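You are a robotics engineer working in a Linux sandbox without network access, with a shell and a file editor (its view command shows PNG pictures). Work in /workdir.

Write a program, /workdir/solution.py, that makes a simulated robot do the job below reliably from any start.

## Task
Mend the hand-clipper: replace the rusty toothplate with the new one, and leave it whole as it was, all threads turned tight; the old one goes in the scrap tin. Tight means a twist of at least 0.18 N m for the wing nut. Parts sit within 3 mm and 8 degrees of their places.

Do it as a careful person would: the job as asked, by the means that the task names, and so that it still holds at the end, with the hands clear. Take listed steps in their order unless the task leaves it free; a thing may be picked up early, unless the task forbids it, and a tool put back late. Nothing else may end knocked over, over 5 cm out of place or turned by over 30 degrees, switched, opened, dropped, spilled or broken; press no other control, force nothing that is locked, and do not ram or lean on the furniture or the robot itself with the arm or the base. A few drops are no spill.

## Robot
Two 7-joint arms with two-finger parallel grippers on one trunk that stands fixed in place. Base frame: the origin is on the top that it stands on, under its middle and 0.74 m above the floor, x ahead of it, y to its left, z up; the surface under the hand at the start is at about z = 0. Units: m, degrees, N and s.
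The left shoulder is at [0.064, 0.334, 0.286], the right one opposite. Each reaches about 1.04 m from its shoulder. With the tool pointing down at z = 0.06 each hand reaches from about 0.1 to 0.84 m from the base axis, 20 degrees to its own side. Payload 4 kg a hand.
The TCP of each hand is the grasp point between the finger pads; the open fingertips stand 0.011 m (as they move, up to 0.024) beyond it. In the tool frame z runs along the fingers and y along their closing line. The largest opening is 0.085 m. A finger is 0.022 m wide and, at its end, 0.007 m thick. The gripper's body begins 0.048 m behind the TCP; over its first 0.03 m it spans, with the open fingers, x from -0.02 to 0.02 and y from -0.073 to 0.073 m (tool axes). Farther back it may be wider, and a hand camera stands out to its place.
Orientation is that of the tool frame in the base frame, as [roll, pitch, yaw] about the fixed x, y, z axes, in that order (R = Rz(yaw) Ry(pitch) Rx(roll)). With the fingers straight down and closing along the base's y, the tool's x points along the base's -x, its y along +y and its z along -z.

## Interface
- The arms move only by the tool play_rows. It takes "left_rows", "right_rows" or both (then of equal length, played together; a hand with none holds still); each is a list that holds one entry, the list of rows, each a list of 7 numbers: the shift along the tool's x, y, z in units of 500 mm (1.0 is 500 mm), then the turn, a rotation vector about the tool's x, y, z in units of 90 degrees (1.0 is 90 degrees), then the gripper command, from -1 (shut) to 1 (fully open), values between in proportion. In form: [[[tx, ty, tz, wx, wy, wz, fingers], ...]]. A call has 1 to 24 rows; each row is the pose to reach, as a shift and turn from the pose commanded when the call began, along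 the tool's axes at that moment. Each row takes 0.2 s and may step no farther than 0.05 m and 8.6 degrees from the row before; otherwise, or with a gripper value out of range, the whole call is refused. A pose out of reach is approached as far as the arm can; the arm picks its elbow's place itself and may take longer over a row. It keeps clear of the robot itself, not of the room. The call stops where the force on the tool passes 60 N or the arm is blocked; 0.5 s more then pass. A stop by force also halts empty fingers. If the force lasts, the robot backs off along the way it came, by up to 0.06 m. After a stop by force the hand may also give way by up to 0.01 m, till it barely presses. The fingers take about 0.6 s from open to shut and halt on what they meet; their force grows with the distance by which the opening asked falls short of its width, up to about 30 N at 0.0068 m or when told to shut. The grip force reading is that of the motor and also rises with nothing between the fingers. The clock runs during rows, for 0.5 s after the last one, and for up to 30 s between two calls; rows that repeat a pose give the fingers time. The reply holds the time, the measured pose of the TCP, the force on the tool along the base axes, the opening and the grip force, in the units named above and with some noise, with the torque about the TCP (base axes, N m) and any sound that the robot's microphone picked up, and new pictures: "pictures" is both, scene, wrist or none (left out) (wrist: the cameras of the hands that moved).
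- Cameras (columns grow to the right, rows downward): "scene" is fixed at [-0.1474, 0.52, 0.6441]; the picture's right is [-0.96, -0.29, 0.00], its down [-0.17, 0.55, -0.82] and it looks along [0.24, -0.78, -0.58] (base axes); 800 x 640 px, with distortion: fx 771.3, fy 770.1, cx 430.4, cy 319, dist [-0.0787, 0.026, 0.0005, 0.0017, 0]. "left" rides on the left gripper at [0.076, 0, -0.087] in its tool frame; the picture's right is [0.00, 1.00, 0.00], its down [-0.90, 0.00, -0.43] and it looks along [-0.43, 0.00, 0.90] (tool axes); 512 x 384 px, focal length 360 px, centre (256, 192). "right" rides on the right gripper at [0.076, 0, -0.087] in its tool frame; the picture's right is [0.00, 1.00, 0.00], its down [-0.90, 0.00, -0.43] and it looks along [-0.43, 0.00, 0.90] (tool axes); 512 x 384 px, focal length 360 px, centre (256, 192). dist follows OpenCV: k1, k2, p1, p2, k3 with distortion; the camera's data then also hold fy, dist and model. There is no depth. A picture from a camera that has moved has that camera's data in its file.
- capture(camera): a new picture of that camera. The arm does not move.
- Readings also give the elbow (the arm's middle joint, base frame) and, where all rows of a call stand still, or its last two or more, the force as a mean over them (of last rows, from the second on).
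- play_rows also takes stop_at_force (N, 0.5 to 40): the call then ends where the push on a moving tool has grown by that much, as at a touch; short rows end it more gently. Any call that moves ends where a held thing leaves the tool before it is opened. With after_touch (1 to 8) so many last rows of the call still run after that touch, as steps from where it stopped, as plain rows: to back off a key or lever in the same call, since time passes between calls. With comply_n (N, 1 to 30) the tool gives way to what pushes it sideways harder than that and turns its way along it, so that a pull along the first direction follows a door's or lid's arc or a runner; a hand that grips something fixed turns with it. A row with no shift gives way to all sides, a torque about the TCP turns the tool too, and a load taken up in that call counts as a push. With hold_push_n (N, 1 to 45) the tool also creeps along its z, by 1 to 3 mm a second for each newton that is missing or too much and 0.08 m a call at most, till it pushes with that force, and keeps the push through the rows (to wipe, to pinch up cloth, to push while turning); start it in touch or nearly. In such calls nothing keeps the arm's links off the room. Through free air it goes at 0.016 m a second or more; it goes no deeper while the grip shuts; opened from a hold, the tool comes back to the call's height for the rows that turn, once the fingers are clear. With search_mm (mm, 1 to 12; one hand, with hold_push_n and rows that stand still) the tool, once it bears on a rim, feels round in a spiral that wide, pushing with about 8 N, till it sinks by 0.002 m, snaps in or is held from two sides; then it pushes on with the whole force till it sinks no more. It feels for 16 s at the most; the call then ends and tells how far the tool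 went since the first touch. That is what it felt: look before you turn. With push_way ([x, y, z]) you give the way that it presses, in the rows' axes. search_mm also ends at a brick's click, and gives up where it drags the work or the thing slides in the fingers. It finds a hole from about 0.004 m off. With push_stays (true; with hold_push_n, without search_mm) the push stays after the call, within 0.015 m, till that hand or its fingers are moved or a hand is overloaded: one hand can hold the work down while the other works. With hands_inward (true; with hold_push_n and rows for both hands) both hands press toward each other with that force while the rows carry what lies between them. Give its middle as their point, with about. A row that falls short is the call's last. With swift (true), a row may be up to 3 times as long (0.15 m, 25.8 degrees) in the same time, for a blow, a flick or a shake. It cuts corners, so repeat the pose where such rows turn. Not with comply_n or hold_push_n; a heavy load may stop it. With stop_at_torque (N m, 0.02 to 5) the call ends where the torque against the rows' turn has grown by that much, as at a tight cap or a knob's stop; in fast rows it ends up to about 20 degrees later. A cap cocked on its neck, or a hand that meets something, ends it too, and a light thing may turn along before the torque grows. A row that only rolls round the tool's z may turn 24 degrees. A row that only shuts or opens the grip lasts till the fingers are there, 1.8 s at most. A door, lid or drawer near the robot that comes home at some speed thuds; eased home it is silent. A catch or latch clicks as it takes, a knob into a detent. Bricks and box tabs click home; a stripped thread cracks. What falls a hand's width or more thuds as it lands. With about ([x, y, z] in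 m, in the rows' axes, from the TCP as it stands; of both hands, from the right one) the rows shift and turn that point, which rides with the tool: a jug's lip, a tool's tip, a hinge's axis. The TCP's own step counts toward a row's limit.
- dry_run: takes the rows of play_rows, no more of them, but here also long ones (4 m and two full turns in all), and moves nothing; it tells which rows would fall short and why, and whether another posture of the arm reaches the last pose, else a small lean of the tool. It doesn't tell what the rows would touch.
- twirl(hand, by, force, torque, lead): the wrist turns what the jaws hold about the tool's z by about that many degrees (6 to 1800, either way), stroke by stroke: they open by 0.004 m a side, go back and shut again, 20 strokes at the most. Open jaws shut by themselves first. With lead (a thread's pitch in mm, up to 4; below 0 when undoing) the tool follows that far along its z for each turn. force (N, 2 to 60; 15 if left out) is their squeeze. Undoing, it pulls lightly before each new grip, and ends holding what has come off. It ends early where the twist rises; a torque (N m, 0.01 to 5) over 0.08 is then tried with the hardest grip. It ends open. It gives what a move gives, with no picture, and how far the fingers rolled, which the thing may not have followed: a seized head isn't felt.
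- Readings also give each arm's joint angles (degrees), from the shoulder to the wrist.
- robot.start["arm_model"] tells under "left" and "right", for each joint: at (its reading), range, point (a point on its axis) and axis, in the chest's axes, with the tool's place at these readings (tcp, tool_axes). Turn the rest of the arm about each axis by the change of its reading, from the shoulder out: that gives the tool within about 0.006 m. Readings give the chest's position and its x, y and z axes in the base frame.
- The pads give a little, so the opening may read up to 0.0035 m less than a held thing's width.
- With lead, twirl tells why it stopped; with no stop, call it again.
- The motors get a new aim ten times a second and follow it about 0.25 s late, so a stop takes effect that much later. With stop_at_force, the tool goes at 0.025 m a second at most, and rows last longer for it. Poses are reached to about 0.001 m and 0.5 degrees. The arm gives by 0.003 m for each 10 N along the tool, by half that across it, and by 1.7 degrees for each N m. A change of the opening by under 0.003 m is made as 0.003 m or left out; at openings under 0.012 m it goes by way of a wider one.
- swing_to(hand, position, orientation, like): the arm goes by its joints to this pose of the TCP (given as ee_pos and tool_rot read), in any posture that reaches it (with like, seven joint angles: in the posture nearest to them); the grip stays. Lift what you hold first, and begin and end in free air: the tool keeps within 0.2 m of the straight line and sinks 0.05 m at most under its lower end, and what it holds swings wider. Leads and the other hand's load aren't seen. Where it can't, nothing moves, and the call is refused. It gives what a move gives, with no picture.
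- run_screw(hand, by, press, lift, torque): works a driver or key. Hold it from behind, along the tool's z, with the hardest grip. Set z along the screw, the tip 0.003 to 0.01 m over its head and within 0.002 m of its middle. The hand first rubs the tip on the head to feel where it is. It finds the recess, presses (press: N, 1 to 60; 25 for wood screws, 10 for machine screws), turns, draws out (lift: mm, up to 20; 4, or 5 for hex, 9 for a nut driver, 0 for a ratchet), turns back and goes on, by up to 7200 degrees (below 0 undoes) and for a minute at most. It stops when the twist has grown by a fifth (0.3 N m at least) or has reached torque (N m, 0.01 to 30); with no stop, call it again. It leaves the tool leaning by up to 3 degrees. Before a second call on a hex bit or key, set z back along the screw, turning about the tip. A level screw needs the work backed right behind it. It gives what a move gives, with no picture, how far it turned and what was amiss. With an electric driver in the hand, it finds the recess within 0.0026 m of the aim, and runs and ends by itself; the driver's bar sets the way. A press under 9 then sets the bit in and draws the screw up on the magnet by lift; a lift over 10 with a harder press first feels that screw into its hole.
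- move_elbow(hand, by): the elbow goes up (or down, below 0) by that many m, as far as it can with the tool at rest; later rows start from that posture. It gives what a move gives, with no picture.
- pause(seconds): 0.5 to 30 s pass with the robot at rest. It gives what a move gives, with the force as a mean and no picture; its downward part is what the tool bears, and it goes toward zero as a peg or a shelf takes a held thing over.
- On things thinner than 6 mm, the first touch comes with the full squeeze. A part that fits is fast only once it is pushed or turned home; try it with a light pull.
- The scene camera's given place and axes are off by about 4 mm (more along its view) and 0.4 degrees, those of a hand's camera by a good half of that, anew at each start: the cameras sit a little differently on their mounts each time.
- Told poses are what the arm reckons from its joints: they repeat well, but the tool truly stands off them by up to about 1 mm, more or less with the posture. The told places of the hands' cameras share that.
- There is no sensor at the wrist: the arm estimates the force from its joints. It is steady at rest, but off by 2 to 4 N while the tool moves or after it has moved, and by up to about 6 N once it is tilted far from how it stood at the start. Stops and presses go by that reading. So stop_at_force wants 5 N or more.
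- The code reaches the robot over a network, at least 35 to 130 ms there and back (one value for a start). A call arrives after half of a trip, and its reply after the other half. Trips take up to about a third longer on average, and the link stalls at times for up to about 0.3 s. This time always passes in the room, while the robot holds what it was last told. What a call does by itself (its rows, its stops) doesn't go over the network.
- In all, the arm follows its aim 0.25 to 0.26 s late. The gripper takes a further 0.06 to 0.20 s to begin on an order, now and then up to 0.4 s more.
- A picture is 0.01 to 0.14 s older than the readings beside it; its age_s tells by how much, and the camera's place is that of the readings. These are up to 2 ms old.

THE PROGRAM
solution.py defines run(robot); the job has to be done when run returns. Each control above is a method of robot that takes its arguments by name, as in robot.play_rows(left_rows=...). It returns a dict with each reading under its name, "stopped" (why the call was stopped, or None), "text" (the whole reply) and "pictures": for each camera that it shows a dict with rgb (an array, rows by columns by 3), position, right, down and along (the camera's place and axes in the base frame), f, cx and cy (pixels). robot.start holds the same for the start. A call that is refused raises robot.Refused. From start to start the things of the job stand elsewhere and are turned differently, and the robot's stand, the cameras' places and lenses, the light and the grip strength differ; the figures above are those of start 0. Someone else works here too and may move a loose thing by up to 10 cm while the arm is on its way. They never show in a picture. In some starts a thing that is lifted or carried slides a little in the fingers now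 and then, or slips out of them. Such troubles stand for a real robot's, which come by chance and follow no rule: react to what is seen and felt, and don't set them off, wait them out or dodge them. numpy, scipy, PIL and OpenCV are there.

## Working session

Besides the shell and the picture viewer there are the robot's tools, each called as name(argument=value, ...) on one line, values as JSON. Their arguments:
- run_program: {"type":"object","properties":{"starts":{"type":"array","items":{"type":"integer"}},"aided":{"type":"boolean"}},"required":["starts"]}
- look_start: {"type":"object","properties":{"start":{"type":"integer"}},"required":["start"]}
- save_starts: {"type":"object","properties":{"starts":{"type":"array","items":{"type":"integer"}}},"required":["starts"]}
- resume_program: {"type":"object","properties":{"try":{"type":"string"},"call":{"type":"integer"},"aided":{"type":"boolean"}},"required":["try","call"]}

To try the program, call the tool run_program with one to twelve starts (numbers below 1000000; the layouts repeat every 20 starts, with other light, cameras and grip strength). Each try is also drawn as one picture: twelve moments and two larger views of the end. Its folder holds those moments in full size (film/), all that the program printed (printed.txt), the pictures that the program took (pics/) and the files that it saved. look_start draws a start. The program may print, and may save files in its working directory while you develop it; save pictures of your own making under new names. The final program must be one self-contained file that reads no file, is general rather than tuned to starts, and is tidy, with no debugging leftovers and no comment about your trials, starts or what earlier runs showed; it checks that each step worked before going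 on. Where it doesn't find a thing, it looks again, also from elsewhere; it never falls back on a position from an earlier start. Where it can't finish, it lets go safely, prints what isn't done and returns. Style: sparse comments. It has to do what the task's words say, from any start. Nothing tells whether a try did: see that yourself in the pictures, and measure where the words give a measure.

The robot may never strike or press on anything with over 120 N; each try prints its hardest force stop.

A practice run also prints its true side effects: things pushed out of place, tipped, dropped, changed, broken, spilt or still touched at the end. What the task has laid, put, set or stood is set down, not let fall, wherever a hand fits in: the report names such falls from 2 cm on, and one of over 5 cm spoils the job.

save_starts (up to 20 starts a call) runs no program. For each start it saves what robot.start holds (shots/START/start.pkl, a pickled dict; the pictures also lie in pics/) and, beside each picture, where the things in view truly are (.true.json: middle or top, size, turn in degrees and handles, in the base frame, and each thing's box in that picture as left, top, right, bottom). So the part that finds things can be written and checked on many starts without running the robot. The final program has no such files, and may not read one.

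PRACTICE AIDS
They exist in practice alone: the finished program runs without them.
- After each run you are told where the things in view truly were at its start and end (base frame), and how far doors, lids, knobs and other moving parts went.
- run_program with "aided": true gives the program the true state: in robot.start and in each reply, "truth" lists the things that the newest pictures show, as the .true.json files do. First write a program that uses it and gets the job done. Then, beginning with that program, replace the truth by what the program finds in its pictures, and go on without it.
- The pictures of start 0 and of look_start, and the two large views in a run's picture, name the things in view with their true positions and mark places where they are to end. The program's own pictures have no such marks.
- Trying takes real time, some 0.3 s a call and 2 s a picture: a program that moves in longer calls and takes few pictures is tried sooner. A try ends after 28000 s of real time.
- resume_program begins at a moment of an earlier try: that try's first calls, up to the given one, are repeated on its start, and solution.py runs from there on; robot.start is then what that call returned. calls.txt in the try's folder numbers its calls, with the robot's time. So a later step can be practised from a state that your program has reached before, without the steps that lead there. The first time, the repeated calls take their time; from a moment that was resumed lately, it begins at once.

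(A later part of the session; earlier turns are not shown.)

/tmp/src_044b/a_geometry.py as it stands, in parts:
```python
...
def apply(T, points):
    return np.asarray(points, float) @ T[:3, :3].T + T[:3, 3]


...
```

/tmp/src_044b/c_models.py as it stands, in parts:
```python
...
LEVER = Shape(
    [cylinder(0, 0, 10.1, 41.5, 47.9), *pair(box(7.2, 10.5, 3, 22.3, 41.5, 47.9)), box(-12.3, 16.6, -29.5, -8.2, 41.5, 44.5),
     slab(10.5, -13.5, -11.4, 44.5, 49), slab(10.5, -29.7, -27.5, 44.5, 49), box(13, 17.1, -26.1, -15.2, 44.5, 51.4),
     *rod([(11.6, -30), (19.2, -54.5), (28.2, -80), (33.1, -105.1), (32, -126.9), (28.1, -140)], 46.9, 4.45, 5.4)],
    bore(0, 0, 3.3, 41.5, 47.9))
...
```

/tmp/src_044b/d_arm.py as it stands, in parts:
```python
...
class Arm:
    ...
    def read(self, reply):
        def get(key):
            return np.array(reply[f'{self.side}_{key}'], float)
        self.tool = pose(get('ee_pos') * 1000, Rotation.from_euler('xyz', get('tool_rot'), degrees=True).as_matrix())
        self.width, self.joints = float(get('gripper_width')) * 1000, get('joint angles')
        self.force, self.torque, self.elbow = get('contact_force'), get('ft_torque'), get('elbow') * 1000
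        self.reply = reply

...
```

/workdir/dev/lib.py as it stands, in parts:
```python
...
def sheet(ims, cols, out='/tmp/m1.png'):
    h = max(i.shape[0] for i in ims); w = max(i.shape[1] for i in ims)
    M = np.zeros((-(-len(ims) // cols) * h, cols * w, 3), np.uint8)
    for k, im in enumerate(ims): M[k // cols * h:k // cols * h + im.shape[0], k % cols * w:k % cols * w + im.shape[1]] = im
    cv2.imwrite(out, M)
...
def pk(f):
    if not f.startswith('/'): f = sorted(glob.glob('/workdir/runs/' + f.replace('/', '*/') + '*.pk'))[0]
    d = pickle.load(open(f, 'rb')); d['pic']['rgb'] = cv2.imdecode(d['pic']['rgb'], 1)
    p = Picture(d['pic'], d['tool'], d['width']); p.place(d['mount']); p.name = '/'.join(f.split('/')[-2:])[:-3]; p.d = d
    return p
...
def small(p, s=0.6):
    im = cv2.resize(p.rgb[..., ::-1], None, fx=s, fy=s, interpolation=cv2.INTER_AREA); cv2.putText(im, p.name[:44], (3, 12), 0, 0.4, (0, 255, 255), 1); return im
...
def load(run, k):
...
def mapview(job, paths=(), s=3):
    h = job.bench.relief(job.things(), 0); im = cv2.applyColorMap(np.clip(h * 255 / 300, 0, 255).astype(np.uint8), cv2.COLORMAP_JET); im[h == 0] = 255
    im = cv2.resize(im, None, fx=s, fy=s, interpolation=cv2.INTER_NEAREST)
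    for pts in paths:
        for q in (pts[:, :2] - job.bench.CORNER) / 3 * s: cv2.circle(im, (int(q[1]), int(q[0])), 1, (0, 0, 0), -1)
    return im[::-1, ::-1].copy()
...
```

```bash
cd /workdir; ls runs/044_start125/*take*; python - <<'E'
exec(open('/workdir/dev/lib.py').read())
ims = []
for f in sorted(glob.glob('/workdir/runs/044_start125/*take*.pk'))[2:]:
    d = pickle.load(open(f, 'rb')); print(f[-22:], round(d['width'], 2), d['tool'][:3, 3].round(1), [(t['name'], t['centre'], t['tilt'], t['foot_top_z']) for t in d['truth'] if 'lever' in t['name'] or 'handle' in t['name']])
    ims.append(cv2.imdecode(d['pic']['rgb'], 1)[..., ::-1])
cv2.imwrite('/tmp/m1.png', np.vstack([np.hstack(ims[:2]), np.hstack(ims[2:4])]))
E
```

```text
runs/044_start125/018_take-pick.pk
runs/044_start125/022_take-pick.pk
runs/044_start125/026_take-pick.pk
runs/044_start125/033_take-pick.pk
runs/044_start125/040_take-pick.pk
runs/044_start125/047_take-pick.pk
runs/044_start125/051_take-pick.pk
rt125/026_take-pick.pk 9.6 [ 257.4 -213.    67.5] [('thumb handle', [0.222, -0.229, 0.043], 0, [0.035, 0.052]), ('finger lever', [0.253, -0.223, 0.047], 0, [0.041, 0.052])]
rt125/033_take-pick.pk 9.6 [ 257.3 -213.1   67.3] [('thumb handle', [0.222, -0.229, 0.043], 0, [0.035, 0.052]), ('finger lever', [0.254, -0.223, 0.047], 1, [0.041, 0.052])]
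rt125/040_take-pick.pk 9.6 [ 257.1 -213.8   68.2] [('thumb handle', [0.222, -0.229, 0.043], 0, [0.035, 0.052]), ('finger lever', [0.253, -0.223, 0.047], 0, [0.041, 0.052])]
rt125/047_take-pick.pk 9.6 [ 258.1 -212.6   68.3] [('thumb handle', [0.222, -0.229, 0.043], 0, [0.035, 0.052]), ('finger lever', [0.256, -0.223, 0.047], 3, [0.039, 0.055])]
rt125/051_take-pick.pk 9.6 [ 225.3 -212.6   61.3] [('thumb handle', [0.222, -0.229, 0.043], 0, [0.035, 0.052]), ('finger lever', [0.332, 0.016, 0.005], 0, [0.0, 0.01])]
```

View /tmp/m1.png

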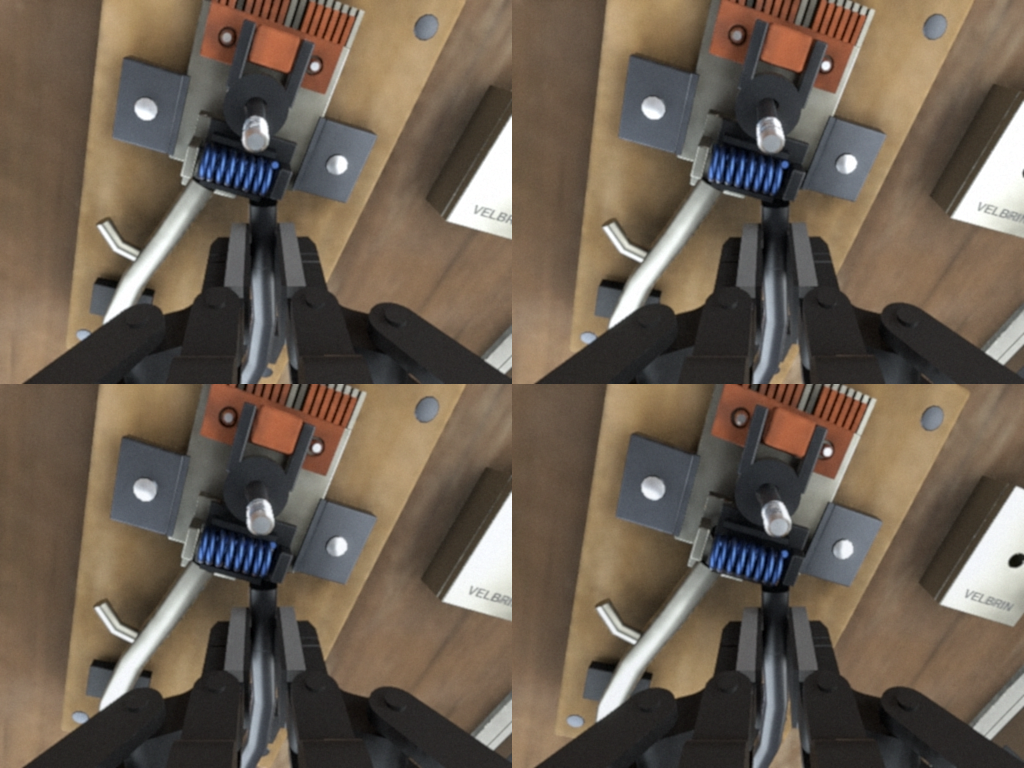

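```bash
cd /workdir; for r in 130 132 134; do echo == $r; tac runs/044_start$r/log.txt | sed '/FORCED.*\(cover\|washer\)\|pick up the wing nut: XX/q' | tac | grep -v "play {'stop_at_force': \(8\|20\)} None" | tail -${N:-34} | cut -c1-250; done
```

```text
== 130
   FORCED head cover 4 8 [240.2 -77.5  76.1]
   TROUBLE Slipped('forced') call 133 at (240.2 -77.5 76.1 y-127.1 t179.7) ion.py", line 1935, in _playF1
   truth [('head cover', [0.282, -0.065, 0.011], 175.0, 180, [0.0, 0.022])]
7 find the head cover | call 136 t 267 cpu 32
      discern #27 head cover [283.74 -62.96   8.  ] 52.31825960572117 score 0.60 cpu 5 [282.43 -64.85  11.62] yaw -4 tilt 178 ([0.282, -0.065, 0.011], 175.0, 180, [0.0, 0.022])
   t278 recover #27 head cover (283.9 -63.4 62.6 y-4.0 t178.4) w85.2 None   fitted False astray True
8 pick up the head cover | call 145 t 278 cpu 37
      askew False elbow off 66 roll off 18 [  76.5   32.1   27.3  103.4  -18.6   49.3 -100.6] (294.2 -44.9 123.7 y-30.0 t179.7)
   t284 choose_grip #27 head cover (283.9 -63.4 62.6 y-4.0 t178.4) w85.2 (282.4 -69.1 24.4 y89.6 t144.0)   pinch 42.8 lean [35.96 -1.93  0.  ]
   t294 spot #28 head cover (283.8 -63.8 62.6 y-3.8 t178.4) w85.2 True  score 0.59
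   t294 choose_grip #28 head cover (283.8 -63.8 62.6 y-3.8 t178.4) w85.2 (282.3 -69.5 24.4 y89.7 t144.0)   pinch 42.8 lean [35.97 -1.82  0.  ]
   t306 pick #29 head cover (283.6 -63.3 95.8 y-9.9 t178.4) w43.2 None  score 0.48
9 lay the head cover aside | call 159 t 306 cpu 41
   TROUBLE Trouble('there is no free spot on the table') call 160 at (282.3 -70.1 58.7 y90.4 t143.7) ion.py", line 1422, in parking
10 lay the head cover aside | call 161 t 315 cpu 46
   TROUBLE Trouble('there is no free spot on the table') call 162 at (282.5 -69.7 118.6 y90.4 t143.7) ion.py", line 1422, in parking
11 lay the head cover aside | call 163 t 322 cpu 51
   TROUBLE Trouble('there is no free spot on the table') call 164 at (282.6 -69.8 134.9 y90.4 t143.7) ion.py", line 1422, in parking
12 lay the head cover aside | call 165 t 328 cpu 56
   TROUBLE Trouble('there is no free spot on the table') call 166 at (282.7 -69.8 134.9 y90.4 t143.7) ion.py", line 1422, in parking
13 lay the head cover aside | call 167 t 335 cpu 61
   TROUBLE Trouble('there is no free spot on the table') call 168 at (282.6 -69.8 134.9 y90.4 t143.7) ion.py", line 1422, in parking
14 lay the head cover aside | call 169 t 342 cpu 66
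   TROUBLE Trouble('there is no free spot on the table') call 170 at (282.6 -69.8 134.9 y90.4 t143.7) ion.py", line 1422, in parking
      play {'stop_at_force': 6} touch at [282.4 -70.   25.5] goal [282.29 -69.51   0.  ] F [0.3 0.2 0.4] tq [-0.01  0.    0.18] q7 15.1 []
== 132
      block 0.73 [-0.21  0.04] -0.01
      regard #139 washer still 0.61 slid 0.63 d [ 0.32  0.03 -0.31] [0.02 0.45 0.  ]  true-est [ 0.9 -1.6 -0.2] tilt 0
      play {'stop_at_force': 11} None at [ 290.4 -214.8   97. ] goal [ 290.15 -214.38   97.28] F [1.3 1.6 0.7] tq [-0.16  0.2   0.12] q7 -3.3 []
      play {'stop_at_force': 5} touch at [ 290.2 -215.    87.6] goal [ 290.15 -214.38   86.28] F [0.1 1.8 1.9] tq [-0.1  -0.02  0.01] q7 -3.3 []
   t1096 press #139  w19.8 -0.68  
   t1099 spot #140 washer (290.5 -214.8 0.0 y-118.5 t0.0) w85.1 True  score 0.67
58 pick up the wing nut | call 717 t 1099 cpu 177
   t1102 spot #141 wing nut (272.6 -103.4 -70.0 y-20.3 t0.0) w85.1 False  score 0.16
   TROUBLE Trouble('the wing nut is not where it was') call 720 at (274.0 -102.9 72.7 y-159.8 t179.7) lution.py", line 1037, in miss
59 find the wing nut | call 722 t 1106 cpu 177
      discern #145 wing nut [ 284.1  -103.51    8.  ] 33.27156260422189 score 0.52 cpu 11 [ 283.66 -103.64    8.7 ] yaw 147 tilt 97 ([0.283, -0.104, 0.007], 165.0, 90, [-0.005, 0.018])
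   t1115 recover #145 wing nut (305.6 -28.0 16.5 y146.8 t96.5) w85.1 None   fitted False astray True
60 pick up the wing nut | call 731 t 1115 cpu 189
   t1127 choose_grip #145 wing nut (305.6 -28.0 16.5 y146.8 t96.5) w85.1 (290.3 -102.7 27.8 y-109.7 t163.0)   pinch 32 lean [ 4.97 16.24  0.  ]
   t1131 spot #146 wing nut (306.1 -28.1 16.5 y146.5 t96.5) w85.1 True  score 0.49
   t1131 choose_grip #146 wing nut (306.1 -28.1 16.5 y146.5 t96.5) w85.1 (290.5 -102.8 27.8 y-109.9 t163.0)   pinch 32 lean [ 5.02 16.22  0.  ]
   TROUBLE Trouble('the wing nut was not between the fingers') call 748 at (289.2 -102.2 55.3 y-111.9 t162.8) lution.py", line 1307, in shut
61 find the wing nut | call 750 t 1150 cpu 191
      discern #150 wing nut [ 281.04 -100.48    8.  ] 33.27156260422189 score 0.52 cpu 11 [ 279.94 -101.12    8.25] yaw 142 tilt 90 ([0.28, -0.102, 0.007], 125.0, 90, [-0.005, 0.018])
   t1161 recover #150 wing nut (345.6 -56.7 7.2 y141.6 t90.0) w85.1 None   fitted False astray True
62 pick up the wing nut | call 759 t 1161 cpu 203
      askew False elbow off 63 roll off 16 [ 76.3  36.2  24.9  95.1 -18.1  52.8 -74.5] (297.8 -90.2 122.0 y30.0 t179.8)
   t1173 choose_grip #150 wing nut (345.6 -56.7 7.2 y141.6 t90.0) w85.1 (268.5 -100.5 28.9 y-25.9 t145.7)   pinch 32 lean [  3.86 -34.12   0.  ]
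   t1181 spot #151 wing nut (344.0 -54.8 7.2 y143.2 t90.0) w85.1 True  score 0.41
   t1181 choose_grip #151 wing nut (344.0 -54.8 7.2 y143.2 t90.0) w85.1 (268.2 -100.7 28.9 y-24.3 t145.7)   pinch 32 lean [  4.82 -34.     0.  ]
   TROUBLE Trouble('the wing nut was not between the fingers') call 776 at (269.7 -99.3 52.8 y-26.7 t145.7) lution.py", line 1307, in shut
63 find the wing nut | call 778 t 1200 cpu 205
      discern #155 wing nut [ 294.94 -102.23    8.  ] 33.27156260422189 score 0.53 cpu 13 [ 294.35 -101.34    8.67] yaw 55 tilt 89 ([0.294, -0.102, 0.007], 73.0, 90, [-0.005, 0.018])
   t1209 recover #155 wing nut (370.0 -124.9 6.1 y54.6 t89.1) w85.1 None   fitted False astray True
64 pick up the wing nut | call 787 t 1209 cpu 219
   t1224 choose_grip #155 wing nut (370.0 -124.9 6.1 y54.6 t89.1) w85.1 (283.9 -105.5 29.1 y45.6 t146.2)   pinch 32 lean [  6.81 -33.15   0.  ]
   t1232 spot #156 wing nut (369.6 -124.4 6.1 y54.7 t89.1) w85.1 True  score 0.41
   t1232 choose_grip #156 wing nut (369.6 -124.4 6.1 y54.7 t89.1) w85.1 (283.4 -105.2 29.1 y45.7 t146.2)   pinch 32 lean [  6.89 -33.14   0.  ]
   TROUBLE Trouble('the wing nut was not between the fingers') call 802 at (283.7 -104.3 56.5 y46.1 t146.3) lution.py", line 1307, in shut
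== 134
   t837 spot #98 washer (257.7 -165.5 9.0 y84.7 t89.0) w85.1 True  score 0.56
   t837 choose_grip #98 washer (257.7 -165.5 9.0 y84.7 t89.0) w85.1 (243.4 -98.5 28.6 y112.1 t143.3)   pinch 20 lean [  7.8  -35.89   0.  ]
   TROUBLE Trouble('the washer was not between the fingers') call 476 at (243.4 -97.6 59.2 y111.9 t143.3) lution.py", line 1307, in shut
39 find the washer | call 478 t 853 cpu 162
   t874 find_tin #102  w85.1 True  
      discern #102 washer [256.81 -99.57  10.21] 130 score 0.61 cpu 11 [ 276.96 -101.02   10.81] yaw -36 tilt 92 ([0.277, -0.101, 0.009], 2.0, 90, [-0.004, 0.022])
   t874 recover #102 washer (278.5 -166.9 7.9 y38.8 t88.0) w85.1 None   fitted False astray True
40 pick up the washer | call 489 t 874 cpu 179
   t892 choose_grip #102 washer (278.5 -166.9 7.9 y38.8 t88.0) w85.1 (279.9 -100.1 32.9 y-2.6 t169.1)   pinch 20 lean [7.83 7.63 0.  ]
   t903 spot #103 washer (277.2 -167.1 7.9 y37.3 t88.0) w85.1 True  score 0.56
   t903 choose_grip #103 washer (277.2 -167.1 7.9 y37.3 t88.0) w85.1 (280.3 -100.4 32.9 y-4.1 t169.1)   pinch 20 lean [8.03 7.43 0.  ]
      play {'stop_at_force': 8} touch at [ 282.5 -100.9   48.6] goal [ 280.26 -100.4    32.86] F [-0.2  0.5  0.9] tq [ 0.09 -0.02  0.16] q7 -122.1 []
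   TROUBLE Trouble('the fingers met something beside the washer') call 496 at (282.2 -101.0 79.0 y-6.0 t169.2) on.py", line 1301, in approach
41 find the washer | call 498 t 913 cpu 187
      askew False elbow off 61 roll off 13 [  74.8   41.9   24.1   82.1  -18.1   70.8 -136.3] (281.9 -100.1 134.4 y-5.7 t169.1)
   t924 find_tin #107  w85.1 False  
      discern #107 washer [ 277.3  -101.23   10.24] 130 score 0.62 cpu 14 [ 277.16 -100.85   10.1 ] yaw -32 tilt 88 ([0.277, -0.101, 0.009], 2.0, 90, [-0.004, 0.022])
   t924 recover #107 washer (279.1 -166.7 7.8 y-32.2 t87.8) w85.1 None   fitted False astray True
42 pick up the washer | call 507 t 924 cpu 207
   t945 choose_grip #107 washer (279.1 -166.7 7.8 y-32.2 t87.8) w85.1 (275.6 -100.1 33.1 y-138.9 t171.0)   pinch 20 lean [ 8.28 -3.61  0.  ]
   t955 spot #108 washer (282.1 -166.8 7.8 y-29.6 t87.8) w85.1 True  score 0.59
   t955 choose_grip #108 washer (282.1 -166.8 7.8 y-29.6 t87.8) w85.1 (275.6 -100.5 33.1 y-136.3 t171.0)   pinch 20 lean [ 8.43 -3.23  0.  ]
      play {'stop_at_force': 8} touch at [ 274.4 -100.5   45.8] goal [ 275.58 -100.52   33.08] F [0.6 0.7 1.5] tq [-0.12  0.12 -0.09] q7 -147.1 []
   TROUBLE Trouble('the fingers met something beside the washer') call 514 at (274.7 -100.1 76.2 y-139.0 t170.9) on.py", line 1301, in approach
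43 find the washer | call 516 t 965 cpu 214
   t975 find_tin #112  w84.7 False  
      discern #112 washer [ 277.16 -101.17   10.32] 130 score 0.59 cpu 15 [ 277.16 -101.22   10.63] yaw -14 tilt 88 ([0.277, -0.101, 0.009], 3.0, 90, [-0.004, 0.022])
   t975 recover #112 washer (281.1 -167.0 7.8 y-13.8 t87.8) w84.7 None   fitted False astray True
44 pick up the washer | call 525 t 975 cpu 235
   t997 choose_grip #112 washer (281.1 -167.0 7.8 y-13.8 t87.8) w84.7 (282.2 -100.2 32.6 y28.2 t164.8)   pinch 20 lean [ 7.47 13.26  0.  ]
   t1008 spot #113 washer (280.3 -167.1 7.8 y-15.0 t87.8) w84.7 True  score 0.53
   t1008 choose_grip #113 washer (280.3 -167.1 7.8 y-15.0 t87.8) w84.7 (282.7 -100.4 32.6 y27.0 t164.8)   pinch 20 lean [ 7.75 13.1   0.  ]
      play {'stop_at_force': 8} touch at [ 286.4 -100.8   50.1] goal [ 282.71 -100.36   32.58] F [-1.4 -0.3  1. ] tq [ 0.26 -0.09 -0.13] q7 -127.9 []
   TROUBLE Trouble('the fingers met something beside the washer') call 535 at (286.4 -100.7 79.8 y26.9 t164.8) on.py", line 1301, in approach
```

```bash
cd /workdir; cat src/c_models.py; sed -n '14,45p' dev/lib.py; grep -l "pinch 32" runs/0*/log.txt | while read f; do echo $f; grep -A3 "pinch 32" $f | grep "pick #\|TROUBLE" | cut -c1-130; done
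```

```text
def bore(x, y, r, z0, z1):
    return [circle(x, y, z1, r, 16), circle(x, y, z0, r, 16)[::-1]]


def slab(half, y0, y1, z0, z1):
    return box(-half, half, y0, y1, z0, z1)


# The clipper's parts are drawn as assembled: origin on the table under the stud, y toward the teeth.
STUD_TOP, PIN_TOP = 78.0, 41.0
BLOCK = Shape(
    [slab(54.5, -143.8, 49.5, 0, 30), slab(24.1, -28.1, 24.7, 30, 35), slab(24.1, 23, 36.1, 30, 34.3),
     *pair(box(22.2, 43.8, -25.9, 1.9, 30, 37)), box(18, 43.8, -111.7, -94.2, 30, 41.5), box(-43.8, -18, -111.7, -94.2, 30, 35),
     cylinder(0, 0, 2.9, 35, STUD_TOP, 12), *pair(cylinder(14, 16.8, 1.8, 35, PIN_TOP, 8)), cylinder(-9.9, -19.3, 1.8, 35, PIN_TOP, 8)],
    [circle(x, y, 30.3, 3.7, 16) for x in (-46, 46) for y in (38, -132)] + [circle(x, -12, 38.6, 3.8, 16) for x in (-34, 34)], step=2.5)
PLATE = Shape(
    [slab(21.1, 9.1, 24.9, 35, 37.7), slab(21.1, 24.9, 33.5, 35, 37.3), slab(5.7, 13.4, 23.3, 37.7, 49)],
    bore(14, 16.8, 2.8, 35, 37.7) + bore(-14, 16.8, 2.8, 35, 37.7))
HANDLE = Shape(
    [cylinder(0, 0, 9.2, 35, 40.8), slab(8, 4.5, 12.4, 38.5, 40.8), box(-16.9, 3.1, -34.2, -7.8, 35, 40.8),
     box(-16.9, -13.4, -26.1, -15.5, 40.8, 51.4),
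     *rod([(-9.6, -31), (-16.9, -54.5), (-25.9, -80), (-30.9, -105.2), (-30.1, -127.4), (-25.9, -141.8)], 40.4, 4.45, 5.4),
     *rod([(-26, -70.3), (-34.8, -67.6), (-42.1, -58.4)], 40.9, 2.3)],
    bore(0, 0, 3.3, 35, 40.8) + bore(-10, -19.3, 2.6, 35, 40.8))
LEVER = Shape(
    [cylinder(0, 0, 10.1, 41.5, 47.9), *pair(box(7.2, 10.5, 3, 22.3, 41.5, 47.9)), box(-12.3, 16.6, -29.5, -8.2, 41.5, 44.5),
     slab(10.5, -13.5, -11.4, 44.5, 49), slab(10.5, -29.7, -27.5, 44.5, 49), box(13, 17.1, -26.1, -15.2, 44.5, 51.4),
     *rod([(11.6, -30), (19.2, -54.5), (28.2, -80), (33.1, -105.1), (32, -126.9), (28.1, -140)], 46.9, 4.45, 5.4)],
    bore(0, 0, 3.3, 41.5, 47.9))
SPRING = Shape([cylinder(0, 0, 5.3, -11.3, 11.3, 16)[:, ::-1] + (0, -20.5, 50.5)])
SPRING.sharp[:] = False  # it is seen by its outline alone
COVER = Shape(
    [slab(21.5, -30, 26.9, 57.7, 62), *pair(box(18.8, 21.5, -30, 26.9, 40, 57.7)), slab(18.8, 24.5, 26.9, 40, 57.7), cylinder(0, 0, 8, 48, 57.7)],
    bore(0, 0, 3.5, 48, 62) + [np.array([(-7, 14.3, 62), (7, 14.3, 62), (0, 23.8, 62)])])
WASHER = Shape([cylinder(0, 0, 10.2, 62, 69.8)], bore(0, 0, 3, 62, 69.8))
WING = [(6, 71.8), (13.7, 76), (16.1, 84.7), (15.6, 88.6), (9.1, 87.1), (6.2, 78.9)]
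NUT = Shape([cylinder(0, 0, 7.2, 70, 78.9), *pair(np.array([(x, y, z) for x, z in WING for y in (-2, 2)]))], bore(0, 0, 3.1, 70, 78.9))
CLIPPER = Shape(BLOCK.solids[:6] + COVER.solids[:1] + HANDLE.solids[4:9] + LEVER.solids[7:], step=6)
TIN = Shape([slab(53, -41, 41, 0, 4), *pair(box(50, 55, -42.5, 42.5, 0, 24)), *pair(slab(55, 38, 42.5, 0, 24), 1)], step=4)
def draw(pic, items, scale=3, crop=None, hand=False):
    im = cv2.resize(pic.rgb[..., ::-1], None, fx=scale, fy=scale, interpolation=cv2.INTER_CUBIC)
    allp = []
    for k, (shape, T) in enumerate(items):
        idx, X, u, n = pic.edges(shape, T, [o for j, o in enumerate(items) if j != k])
        allp.append(u)
        for q in (u + 0.5) * scale - 0.5: cv2.circle(im, (int(round(q[0] * 16)), int(round(q[1] * 16))), 14, [(0, 0, 255), (0, 255, 0), (255, 0, 255)][k % 3], -1, cv2.LINE_AA, 4)
    if hand:
        h = hand_shape(pic.width); i = h.outline(apply(inv(pic.tool), pic.eye))
        for q in (pic.project(apply(pic.tool, h.points[i])) + 0.5) * scale: cv2.circle(im, (int(np.clip(q[0], -9, 9999)), int(np.clip(q[1], -9, 9999))), 2, (0, 255, 255), -1)
    if crop:
        u = np.vstack(allp[:1]); c = (u.min(0) + u.max(0)) / 2 if len(u) else pic.size / 2
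        c = np.clip(c, np.array(crop) / 2, pic.size - np.array(crop) / 2)
        x0, y0 = ((c - np.array(crop) / 2) * scale).astype(int)
        im = im[y0:y0 + int(crop[1] * scale), x0:x0 + int(crop[0] * scale)].copy()
    cv2.putText(im, getattr(pic, 'name', ''), (3, 12), 0, 0.45, (0, 255, 255), 1)
    return im
def sheet(ims, cols, out='/tmp/m1.png'):
    h = max(i.shape[0] for i in ims); w = max(i.shape[1] for i in ims)
    M = np.zeros((-(-len(ims) // cols) * h, cols * w, 3), np.uint8)
    for k, im in enumerate(ims): M[k // cols * h:k // cols * h + im.shape[0], k % cols * w:k % cols * w + im.shape[1]] = im
    cv2.imwrite(out, M)
np.set_printoptions(precision=2, suppress=True, linewidth=200)
def pk(f):
    if not f.startswith('/'): f = sorted(glob.glob('/workdir/runs/' + f.replace('/', '*/') + '*.pk'))[0]
    d = pickle.load(open(f, 'rb')); d['pic']['rgb'] = cv2.imdecode(d['pic']['rgb'], 1)
    p = Picture(d['pic'], d['tool'], d['width']); p.place(d['mount']); p.name = '/'.join(f.split('/')[-2:])[:-3]; p.d = d
    return p
def pks(run, pat=''):
    return [pk(f) for f in sorted(glob.glob(f'/workdir/runs/{run}*/*{pat}*.pk'))]
def small(p, s=0.6):
    im = cv2.resize(p.rgb[..., ::-1], None, fx=s, fy=s, interpolation=cv2.INTER_AREA); cv2.putText(im, p.name[:44], (3, 12), 0, 0.4, (0, 255, 255), 1); return im
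runs/037_start89/log.txt
   t585 pick #73 wing nut (119.2 -59.9 -58.1 y-154.0 t0.1) w34.0 None  score 0.61
runs/043_start104/log.txt
   TROUBLE Trouble('the wing nut was not between the fingers') call 543 at (250.2 -19.2 58.0 y-140.2 t162.6) lution.py", line 1273
   t843 pick #114 wing nut (268.6 38.3 51.9 y-23.3 t115.3) w34.1 None  score 0.54
   t892 pick #121 wing nut (431.6 60.6 17.6 y106.1 t88.5) w34.1 None  score 0.46
runs/043_start119/log.txt
   t637 pick #82 wing nut (188.8 -26.4 -58.1 y7.3 t0.1) w33.5 None  score 0.51
runs/044_start132/log.txt
   TROUBLE Trouble('the wing nut was not between the fingers') call 748 at (289.2 -102.2 55.3 y-111.9 t162.8) lution.py", line 130
   TROUBLE Trouble('the wing nut was not between the fingers') call 776 at (269.7 -99.3 52.8 y-26.7 t145.7) lution.py", line 1307,
   TROUBLE Trouble('the wing nut was not between the fingers') call 802 at (283.7 -104.3 56.5 y46.1 t146.3) lution.py", line 1307,
```

```bash
cd /workdir; for r in 137 138; do echo == $r; sed -n '/FORCED finger lever/,$p' runs/044_start$r/log.txt | grep -v "play {'stop_at_force': \(8\|20\)} None\|block 0\|regard\|askew\|press\|comes_off" | cut -c1-220 > /tmp/l$r.txt; done; sed -n '/does not go home/,$p' /tmp/l137.txt | head -36; echo; head -60 /tmp/l138.txt
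```

```text
== 137
== 138
   TROUBLE Trouble('the finger lever does not go home') call 374 at (257.9 -213.2 69.3 y-50.3 t179.5) tion.py", line 1635, in put_on
28 lay the finger lever aside | call 375 t 602 cpu 74
   t603 parking #76 finger lever (241.8 -164.7 60.4 y-0.2 t0.4) w9.6 (338.8 73.8 -41.5 y-30.0 t0.0)  
      play {'stop_at_force': 5} touch at [329.7  23.8  30.6] goal [329.57  23.57  19.12] F [-2.2  0.  -0.2] tq [-0.05 -0.24  0.1 ] q7 -111.2 []
   t611 set_down #77 finger lever (338.8 73.8 -41.5 y-30.0 t0.0) w20.1 None  
   t612 spot #78 finger lever (339.2 73.8 -41.5 y-30.0 t0.0) w20.1 True  score 0.63
29 pick up the finger lever | call 383 t 612 cpu 76
   t615 spot #79 finger lever (339.1 73.6 -41.5 y-30.0 t0.0) w85.1 True  score 0.64
   t622 pick #80 finger lever (339.2 73.4 -29.6 y-29.9 t0.1) w9.6 None  score 0.62
30 put on the finger lever | call 391 t 622 cpu 77
      play {'stop_at_force': 5} None at [ 256.8 -213.    97. ] goal [ 257.08 -212.85   97.15] F [-2.5 -0.9 -0.7] tq [ 0.11 -0.22  0.15] q7 -161.8 []
      play {'stop_at_force': 5} touch at [ 257.2 -213.5   67.9] goal [ 257.08 -212.85   65.65] F [-1.9 -0.4  1.9] tq [ 0.18 -0.19  0.25] q7 -160.9 []
   t641 spot #83 finger lever (240.5 -165.2 -0.0 y-0.2 t0.0) w85.1 True  score 0.60
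   t641 sprung #83  w85.1 True  
31 pick up the spring | call 408 t 641 cpu 77
   t642 choose_grip #83 spring (249.1 -86.2 -45.2 y9.2 t0.0) w85.1 (251.6 -101.5 32.9 y-80.8 t168.0)   pinch 24 lean [-11.85  -1.92   0.  ]
   t647 spot #84 spring (248.2 -87.6 -45.2 y9.6 t0.0) w85.1 True  score 0.61
   t647 choose_grip #84 spring (248.2 -87.6 -45.2 y9.6 t0.0) w85.1 (250.7 -102.9 32.9 y-80.4 t168.0)   pinch 24 lean [-11.83  -2.     0.  ]
      play {'stop_at_force': 8} touch at [ 251.5 -102.7   51.6] goal [ 250.74 -102.86   32.93] F [-3.8 -0.5  0.4] tq [ 0.23 -0.49  0.3 ] q7 -139.0 []
   TROUBLE Trouble('the fingers met something beside the spring') call 415 at (250.7 -103.6 81.8 y-80.4 t167.8) on.py", line 1301, in approach
32 find the spring | call 417 t 658 cpu 82
      discern #88 spring [ 251.96 -106.14    8.  ] 27.481185841096995 score 0.62 cpu 1 [ 251.69 -106.95    5.96] yaw 10 tilt 4 ([0.252, -0.107, 0.006], -170.0, 78, [-0.001, 0.013])
   t668 recover #88 spring (248.2 -86.8 -45.2 y9.6 t0.0) w84.8 None   fitted False astray False
33 pick up the spring | call 426 t 668 cpu 84
   t671 choose_grip #88 spring (248.2 -86.8 -45.2 y9.6 t0.0) w84.8 (250.7 -102.1 32.9 y99.6 t168.0)   pinch 24 lean [-11.83  -1.99   0.  ]
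   t676 spot #89 spring (248.4 -86.5 -45.2 y9.3 t0.0) w84.8 True  score 0.60
   t676 choose_grip #89 spring (248.4 -86.5 -45.2 y9.3 t0.0) w84.8 (250.9 -101.8 32.9 y99.3 t168.0)   pinch 24 lean [-11.84  -1.93   0.  ]
      play {'stop_at_force': 8} touch at [ 251.1 -101.5   51.3] goal [ 250.9  -101.77   32.93] F [0.4 0.5 1.1] tq [0.11 0.   0.09] q7 3.7 []
   TROUBLE Trouble('the fingers met something beside the spring') call 432 at (250.9 -102.0 80.7 y97.4 t168.1) on.py", line 1301, in approach
34 find the spring | call 434 t 685 cpu 89
      discern #93 spring [ 251.72 -106.76    5.3 ] 130 score 0.66 cpu 1 [ 251.97 -106.78    7.11] yaw 9 tilt 0 ([0.252, -0.107, 0.006], -170.0, 78, [-0.001, 0.013])
   t694 recover #93 spring (247.8 -86.8 -45.2 y9.6 t0.0) w85.1 None   fitted False astray False
35 pick up the spring | call 443 t 694 cpu 92
   t697 choose_grip #93 spring (247.8 -86.8 -45.2 y9.6 t0.0) w85.1 (250.4 -102.0 32.9 y-80.4 t168.0)   pinch 24 lean [-11.83  -2.01   0.  ]
   t703 spot #94 spring (248.3 -87.2 -45.2 y9.4 t0.0) w85.1 True  score 0.59
   t703 choose_grip #94 spring (248.3 -87.2 -45.2 y9.4 t0.0) w85.1 (250.8 -102.4 32.9 y-80.6 t168.0)   pinch 24 lean [-11.84  -1.97   0.  ]

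   FORCED finger lever 2 7 [ 314.9 -188.    89.4]
   TROUBLE Slipped('forced') call 205 at (314.9 -188.0 89.4 y142.2 t179.8) ion.py", line 1935, in _playF1
   truth [('finger lever', [0.418, -0.197, 0.005], -170.0, 180, [0.0, 0.011])]
15 find the finger lever | call 208 t 403 cpu 74
      discern #45 finger lever [ 417.6  -163.81    8.  ] 100.16195977802212 score 0.54 cpu 16 [ 417.52 -197.77    6.21] yaw -103 tilt 179 ([0.418, -0.197, 0.005], -170.0, 180, [0.0, 0.011])
   t424 sprung #45  w85.1 False  
   t424 recover #45 finger lever (420.1 -136.5 52.0 y-102.8 t179.1) w85.1 None   fitted False astray True
16 find the spring | call 220 t 424 cpu 91
      discern #49 spring [426.23 -92.63   8.  ] 27.481185841096995 score 0.63 cpu 3 [426.22 -94.76  12.44] yaw -91 tilt 89 ([0.427, -0.094, 0.012], 59.0, 90, [0.0, 0.024])
   t455 recover #49 spring (383.5 -128.5 9.2 y-163.8 t87.4) w85.1 None   fitted False astray True
17 pick up the spring | call 229 t 455 cpu 95
   TROUBLE Trouble('the finger lever lies where the fingers do not get at it') call 230 at (378.9 -140.8 105.1 y45.3 t155.7) py", line 1275, in choose_grip
18 find the finger lever | call 232 t 464 cpu 97
      discern #53 finger lever [ 415.15 -179.      8.  ] 100.16195977802212 score 0.50 cpu 21 [ 419.55 -197.79    4.32] yaw -32 tilt 178 ([0.418, -0.197, 0.005], -170.0, 180, [0.0, 0.011])
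   t475 sprung #53  w85.1 True  
   t475 recover #53 finger lever (420.8 -136.8 52.3 y-32.4 t178.4) w85.1 None   fitted False astray True
19 find the spring | call 241 t 475 cpu 119
      discern #57 spring [428.41 -94.51   8.  ] 27.481185841096995 score 0.56 cpu 4 [426.04 -94.62  12.29] yaw -173 tilt 93 ([0.427, -0.094, 0.012], 59.0, 90, [0.0, 0.024])
   t506 recover #57 spring (375.0 -75.6 8.9 y1.6 t87.0) w85.1 None   fitted False astray True
20 pick up the spring | call 250 t 506 cpu 123
   t512 choose_grip #57 spring (375.0 -75.6 8.9 y1.6 t87.0) w85.1 (417.9 -94.8 32.7 y1.5 t159.0)   pinch 12 lean [  0.57 -20.95   0.  ]
   t514 spot #58 spring (375.4 -76.3 8.9 y2.4 t87.0) w85.1 True  score 0.47
   t514 choose_grip #58 spring (375.4 -76.3 8.9 y2.4 t87.0) w85.1 (418.6 -95.0 32.7 y2.3 t159.0)   pinch 12 lean [  0.86 -20.94   0.  ]
   t525 pick #59 spring (375.8 -76.9 21.8 y3.1 t87.1) w11.6 None  score 0.40
21 lay the spring aside | call 262 t 525 cpu 126
   t526 parking #59 spring (375.7 -76.8 21.4 y3.1 t87.1) w11.6 (232.5 127.4 -6.2 y62.9 t68.4)  
      play {'stop_at_force': 5} touch at [264.5 146.7  29.9] goal [264.62 146.63  15.32] F [ 1.2 -0.7  2.5] tq [0.1  0.27 0.19] q7 39.6 []
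   t536 set_down #60 spring (232.5 127.4 -6.2 y62.9 t68.4) w23.6 None  
22 find the spring | call 270 t 538 cpu 127
      discern #64 spring [274.76 165.93   8.  ] 27.481185841096995 score 0.80 cpu 6 [273.23 163.55  11.64] yaw -9 tilt 90 ([0.273, 0.163, 0.012], 63.0, 90, [0.0, 0.024])
   t550 recover #64 spring (282.4 109.8 10.3 y-102.4 t88.7) w85.1 None   fitted False astray True
23 pick up the spring | call 279 t 550 cpu 134
   t558 choose_grip #64 spring (282.4 109.8 10.3 y-102.4 t88.7) w85.1 (272.8 161.4 28.9 y-102.4 t172.7)   pinch 12 lean [ 7.09 -1.56  0.  ]
   t562 spot #65 spring (282.9 109.4 10.3 y-101.9 t88.7) w85.1 True  score 0.67
   t562 choose_grip #65 spring (282.9 109.4 10.3 y-101.9 t88.7) w85.1 (272.8 160.9 28.9 y-101.9 t172.7)   pinch 12 lean [ 7.11 -1.5   0.  ]
   t573 pick #66 spring (282.9 108.9 21.8 y-102.1 t88.7) w12.0 None  score 0.56
24 lay the spring aside | call 291 t 573 cpu 137
   t575 parking #66 spring (283.0 108.6 21.9 y-102.1 t88.7) w12.0 (429.2 219.3 -26.7 y-101.9 t41.0)  
      play {'stop_at_force': 5} touch at [413.3 240.2  23. ] goal [412.65 240.34  13.29] F [-0.6  0.5  2.5] tq [-0.1   0.06 -0.05] q7 -129.0 []
   t585 set_down #67 spring (429.2 219.3 -26.7 y-101.9 t41.0) w23.6 None  
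25 find the spring | call 299 t 588 cpu 139
      discern #71 spring [417.6  248.34   8.  ] 27.481185841096995 score 0.62 cpu 1 [417.49 247.38   5.82] yaw 81 tilt 10 ([0.417, 0.247, 0.006], -101.0, 8, [0.0, 0.013])
   t600 recover #71 spring (397.3 251.4 -45.2 y79.0 t0.0) w85.1 None   fitted False astray False
26 pick up the finger lever | call 308 t 600 cpu 141
   TROUBLE Trouble('the finger lever lies where the fingers do not get at it') call 309 at (427.7 231.3 124.2 y157.0 t179.7) py", line 1275, in choose_grip
27 find the finger lever | call 311 t 607 cpu 141
      discern #75 finger lever [ 414.75 -182.11    8.  ] 100.16195977802212 score 0.47 cpu 15 [ 418.42 -197.88    5.62] yaw -105 tilt 179 ([0.418, -0.197, 0.005], -170.0, 180, [0.0, 0.011])
   t630 sprung #75  w85.1 True  
   t630 recover #75 finger lever (420.8 -136.7 52.0 y-105.2 t179.2) w85.1 None   fitted False astray True
28 pick up the finger lever | call 324 t 630 cpu 158
   TROUBLE Trouble('the finger lever lies where the fingers do not get at it') call 325 at (381.4 -124.4 104.9 y-58.7 t155.3) py", line 1275, in choose_grip
29 find the finger lever | call 327 t 652 cpu 158
      discern #79 finger lever [ 416.33 -170.08    8.  ] 100.16195977802212 score 0.50 cpu 19 [ 419.27 -197.8     3.75] yaw -107 tilt 180 ([0.418, -0.197, 0.005], -170.0, 180, [0.0, 0.011])
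   t670 sprung #79  w85.1 True  
   t670 recover #79 finger lever (421.7 -137.3 53.1 y-106.7 t179.6) w85.1 None   fitted False astray True
30 pick up the finger lever | call 338 t 670 cpu 178
   TROUBLE Trouble('the finger lever lies where the fingers do not get at it') call 339 at (348.9 -169.9 104.4 y0.5 t155.4) py", line 1275, in choose_grip
31 find the finger lever | call 341 t 694 cpu 178
      discern #83 finger lever [ 415.88 -178.58    8.  ] 100.16195977802212 score 0.51 cpu 20 [ 419.58 -197.82    4.17] yaw 6 tilt 179 ([0.418, -0.197, 0.005], -170.0, 180, [0.0, 0.011])
   t704 sprung #83  w85.1 True  
```

```bash
cd /workdir; python - <<'E'
exec(open('/workdir/dev/lib.py').read())
ims = [small(pk(f), 0.85) for f in ('044_start138/042', '044_start138/044', '044_start137/087', '044_start134/106', '044_start132/144')]
job = load('044_start138', 26); m = mapview(job, [apply(job.lever.place, LEVER.points)], 2)
ims.append(m[100:426, 300:735])
sheet(ims, 3)
E
sed -n '/does not go home/q;p' /tmp/l137.txt | tail -42 | cut -c1-200; sed -n '/def hand_solids/,/^def hand_shape/p;/def finger_reach/,/^$/p' src/*.py
```

```text
19 lay the new toothplate aside | call 255 t 454 cpu 65
   t455 parking #56 new toothplate (135.5 -206.2 -23.3 y156.5 t0.1) w11.9 (272.7 -1.1 -35.0 y36.7 t0.0)  
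      play {'stop_at_force': 5} touch at [265.8   9.5  31.9] goal [265.39   9.36  24.64] F [-2.  -1.9  2. ] tq [ 0.29 -0.35  0.05] q7 -24.1 []
   t466 set_down #57 new toothplate (272.7 -1.1 -35.0 y36.7 t0.0) w24.1 None  
   t466 spot #58 new toothplate (274.2 -1.1 -35.0 y37.0 t0.0) w24.1 True  score 0.65
20 pick up the new toothplate | call 263 t 466 cpu 66
   t469 spot #59 new toothplate (274.2 -0.8 -35.0 y37.3 t0.0) w85.1 True  score 0.61
   t480 pick #60 new toothplate (274.2 -1.0 -23.0 y36.9 t0.1) w11.9 None  score 0.52
21 put on the new toothplate | call 276 t 480 cpu 67
      play {'stop_at_force': 5} None at [ 240.8 -146.5   64.9] goal [ 240.76 -146.07   64.92] F [-0.9  0.1  1.3] tq [-0.03  0.05  0.19] q7 13.8 []
      play {'stop_at_force': 5} None at [ 240.8 -146.5   64.9] goal [ 240.76 -146.07   62.92] F [-1.1  1.4  4.9] tq [0.   0.1  0.16] q7 13.9 []
      play {'stop_at_force': 5} None at [ 240.9 -145.4   65.1] goal [ 240.76 -145.07   62.92] F [-2.   0.5  5.6] tq [ 0.11 -0.03  0.17] q7 13.9 []
   t499 spot #63 new toothplate (241.2 -163.7 -0.0 y0.1 t0.0) w85.1 True  score 0.60
22 pick up the thumb handle | call 294 t 499 cpu 68
   t508 spot #64 thumb handle (387.1 104.8 -35.0 y-0.4 t0.0) w85.1 True  score 0.69
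   t517 pick #65 thumb handle (386.9 104.6 -23.2 y-0.5 t0.1) w9.6 None  score 0.64
23 put on the thumb handle | call 306 t 517 cpu 69
      play {'stop_at_force': 5} None at [ 225.8 -212.1   97.3] goal [ 225.73 -211.95   97.04] F [-1.6 -1.  -0.8] tq [ 0.12 -0.14  0.23] q7 -130.4 []
      play {'stop_at_force': 5} touch at [ 225.5 -211.3   61.1] goal [ 225.73 -211.95   59.04] F [-1.5 -0.8  2. ] tq [0.55 0.07 0.2 ] q7 -129.4 []
      play {'stop_at_force': 5} None at [ 225.8 -212.3   61.1] goal [ 225.73 -212.65   59.04] F [-2.6  1.   2.4] tq [ 0.37 -0.01  0.08] q7 -129.4 []
   t536 spot #68 thumb handle (240.2 -165.2 -0.0 y0.2 t0.0) w85.1 True  score 0.59
24 pick up the finger lever | call 322 t 536 cpu 69
   t538 choose_grip #68 finger lever (293.3 -42.0 -41.5 y-2.9 t0.0) w85.1 (305.8 -81.9 28.0 y-75.6 t158.0)   pinch 9.3 lean [-21.31  -5.48   0.  ]
   t543 spot #69 finger lever (292.7 -42.0 -41.5 y-2.4 t0.0) w20.1 True  score 0.64
   t543 choose_grip #69 finger lever (292.7 -42.0 -41.5 y-2.4 t0.0) w20.1 (305.5 -81.8 28.0 y-75.1 t158.0)   pinch 9.3 lean [-21.26  -5.67   0.  ]
   t551 pick #70 finger lever (292.5 -42.4 -28.2 y-2.0 t0.1) w9.6 None  score 0.57
25 lay the finger lever aside | call 335 t 551 cpu 70
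   t552 parking #70 finger lever (292.7 -42.3 -28.4 y-2.0 t0.1) w9.6 (402.7 43.0 -41.5 y-62.1 t0.0)  
      play {'stop_at_force': 5} touch at [374.8  12.5  27.1] goal [374.89  12.39  19.85] F [-0.6 -1.4  3.5] tq [ 0.17  0.   -0.1 ] q7 -63.3 []
   t560 set_down #71 finger lever (402.7 43.0 -41.5 y-62.1 t0.0) w19.5 None  
   t561 spot #72 finger lever (403.1 43.7 -41.5 y-61.9 t0.0) w19.5 True  score 0.64
26 pick up the finger lever | call 343 t 561 cpu 72
   t565 spot #73 finger lever (402.9 43.6 -41.5 y-62.1 t0.0) w85.1 True  score 0.65
   t573 pick #74 finger lever (402.5 43.5 -29.2 y-62.2 t0.0) w9.6 None  score 0.54
27 put on the finger lever | call 352 t 573 cpu 73
      play {'stop_at_force': 5} None at [ 257.1 -213.5   96.9] goal [ 257.54 -213.13   97.12] F [-1.7 -1.9 -1.7] tq [ 0.41 -0.29  0.24] q7 -159.1 []
      play {'stop_at_force': 5} touch at [ 257.  -213.    69.4] goal [ 257.54 -213.13   65.62] F [-0.8 -0.9 -0.6] tq [ 0.13 -0.1  -0.09] q7 -158.2 []
      play {'stop_at_force': 5} touch at [ 257.2 -213.6   69.2] goal [ 257.54 -214.23   65.62] F [-0.6 -1.4  0.6] tq [ 0.27  0.09 -0.08] q7 -158.2 []
      play {'stop_at_force': 5} touch at [ 256.3 -213.1   69.4] goal [ 256.44 -213.13   65.62] F [-0.7 -1.2  1. ] tq [ 0.15 -0.15 -0.08] q7 -158.2 []
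      play {'stop_at_force': 5} touch at [ 257.1 -212.2   69.3] goal [ 257.54 -212.03   65.62] F [-2.  -0.9  0.9] tq [-0.03 -0.18 -0.12] q7 -157.7 []
      play {'stop_at_force': 5} touch at [ 258.  -213.1   69.4] goal [ 258.64 -213.13   65.62] F [-2.2 -0.6  0.4] tq [ 0.08 -0.05 -0.07] q7 -158.3 []
      play {'stop_at_force': 5} touch at [ 257.9 -213.2   69.3] goal [ 257.54 -213.13   65.62] F [-2.2 -2.3  0.3] tq [ 0.29 -0.1   0.  ] q7 -158.3 []
def finger_reach(width):
    """How far the fingertips stand beyond the TCP."""
    return np.sqrt(57.15 ** 2 - (width / 2 - 5.5) ** 2) - 32.5

def hand_solids(width):
    h, tip = width / 2, finger_reach(width)
    pad = box(-11, 11, h, h + 7.5, tip - 38, tip)
    finger = np.array([(x, h + y, tip + z) for x in (-13.5, 13.5) for y, z in ((6, -18), (12, -19), (32, -50), (24, -58), (2, -46))])
    link = np.array([(x, y, z) for x in (-19.5, 19.5) for y, z in ((h + 1, tip - 40), (h + 12, tip - 40), (6, -68), (20, -74))])
    strut = np.array([(x, y, z) for x in (-14, 14) for y, z in ((h + 20, tip - 48), (h + 32, tip - 48), (h + 32, -75), (28, -75))])
    return [s for solid in (pad, finger, link, strut) for s in pair(solid, 1)]


HANDS = {}


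def hand_shape(width):
```

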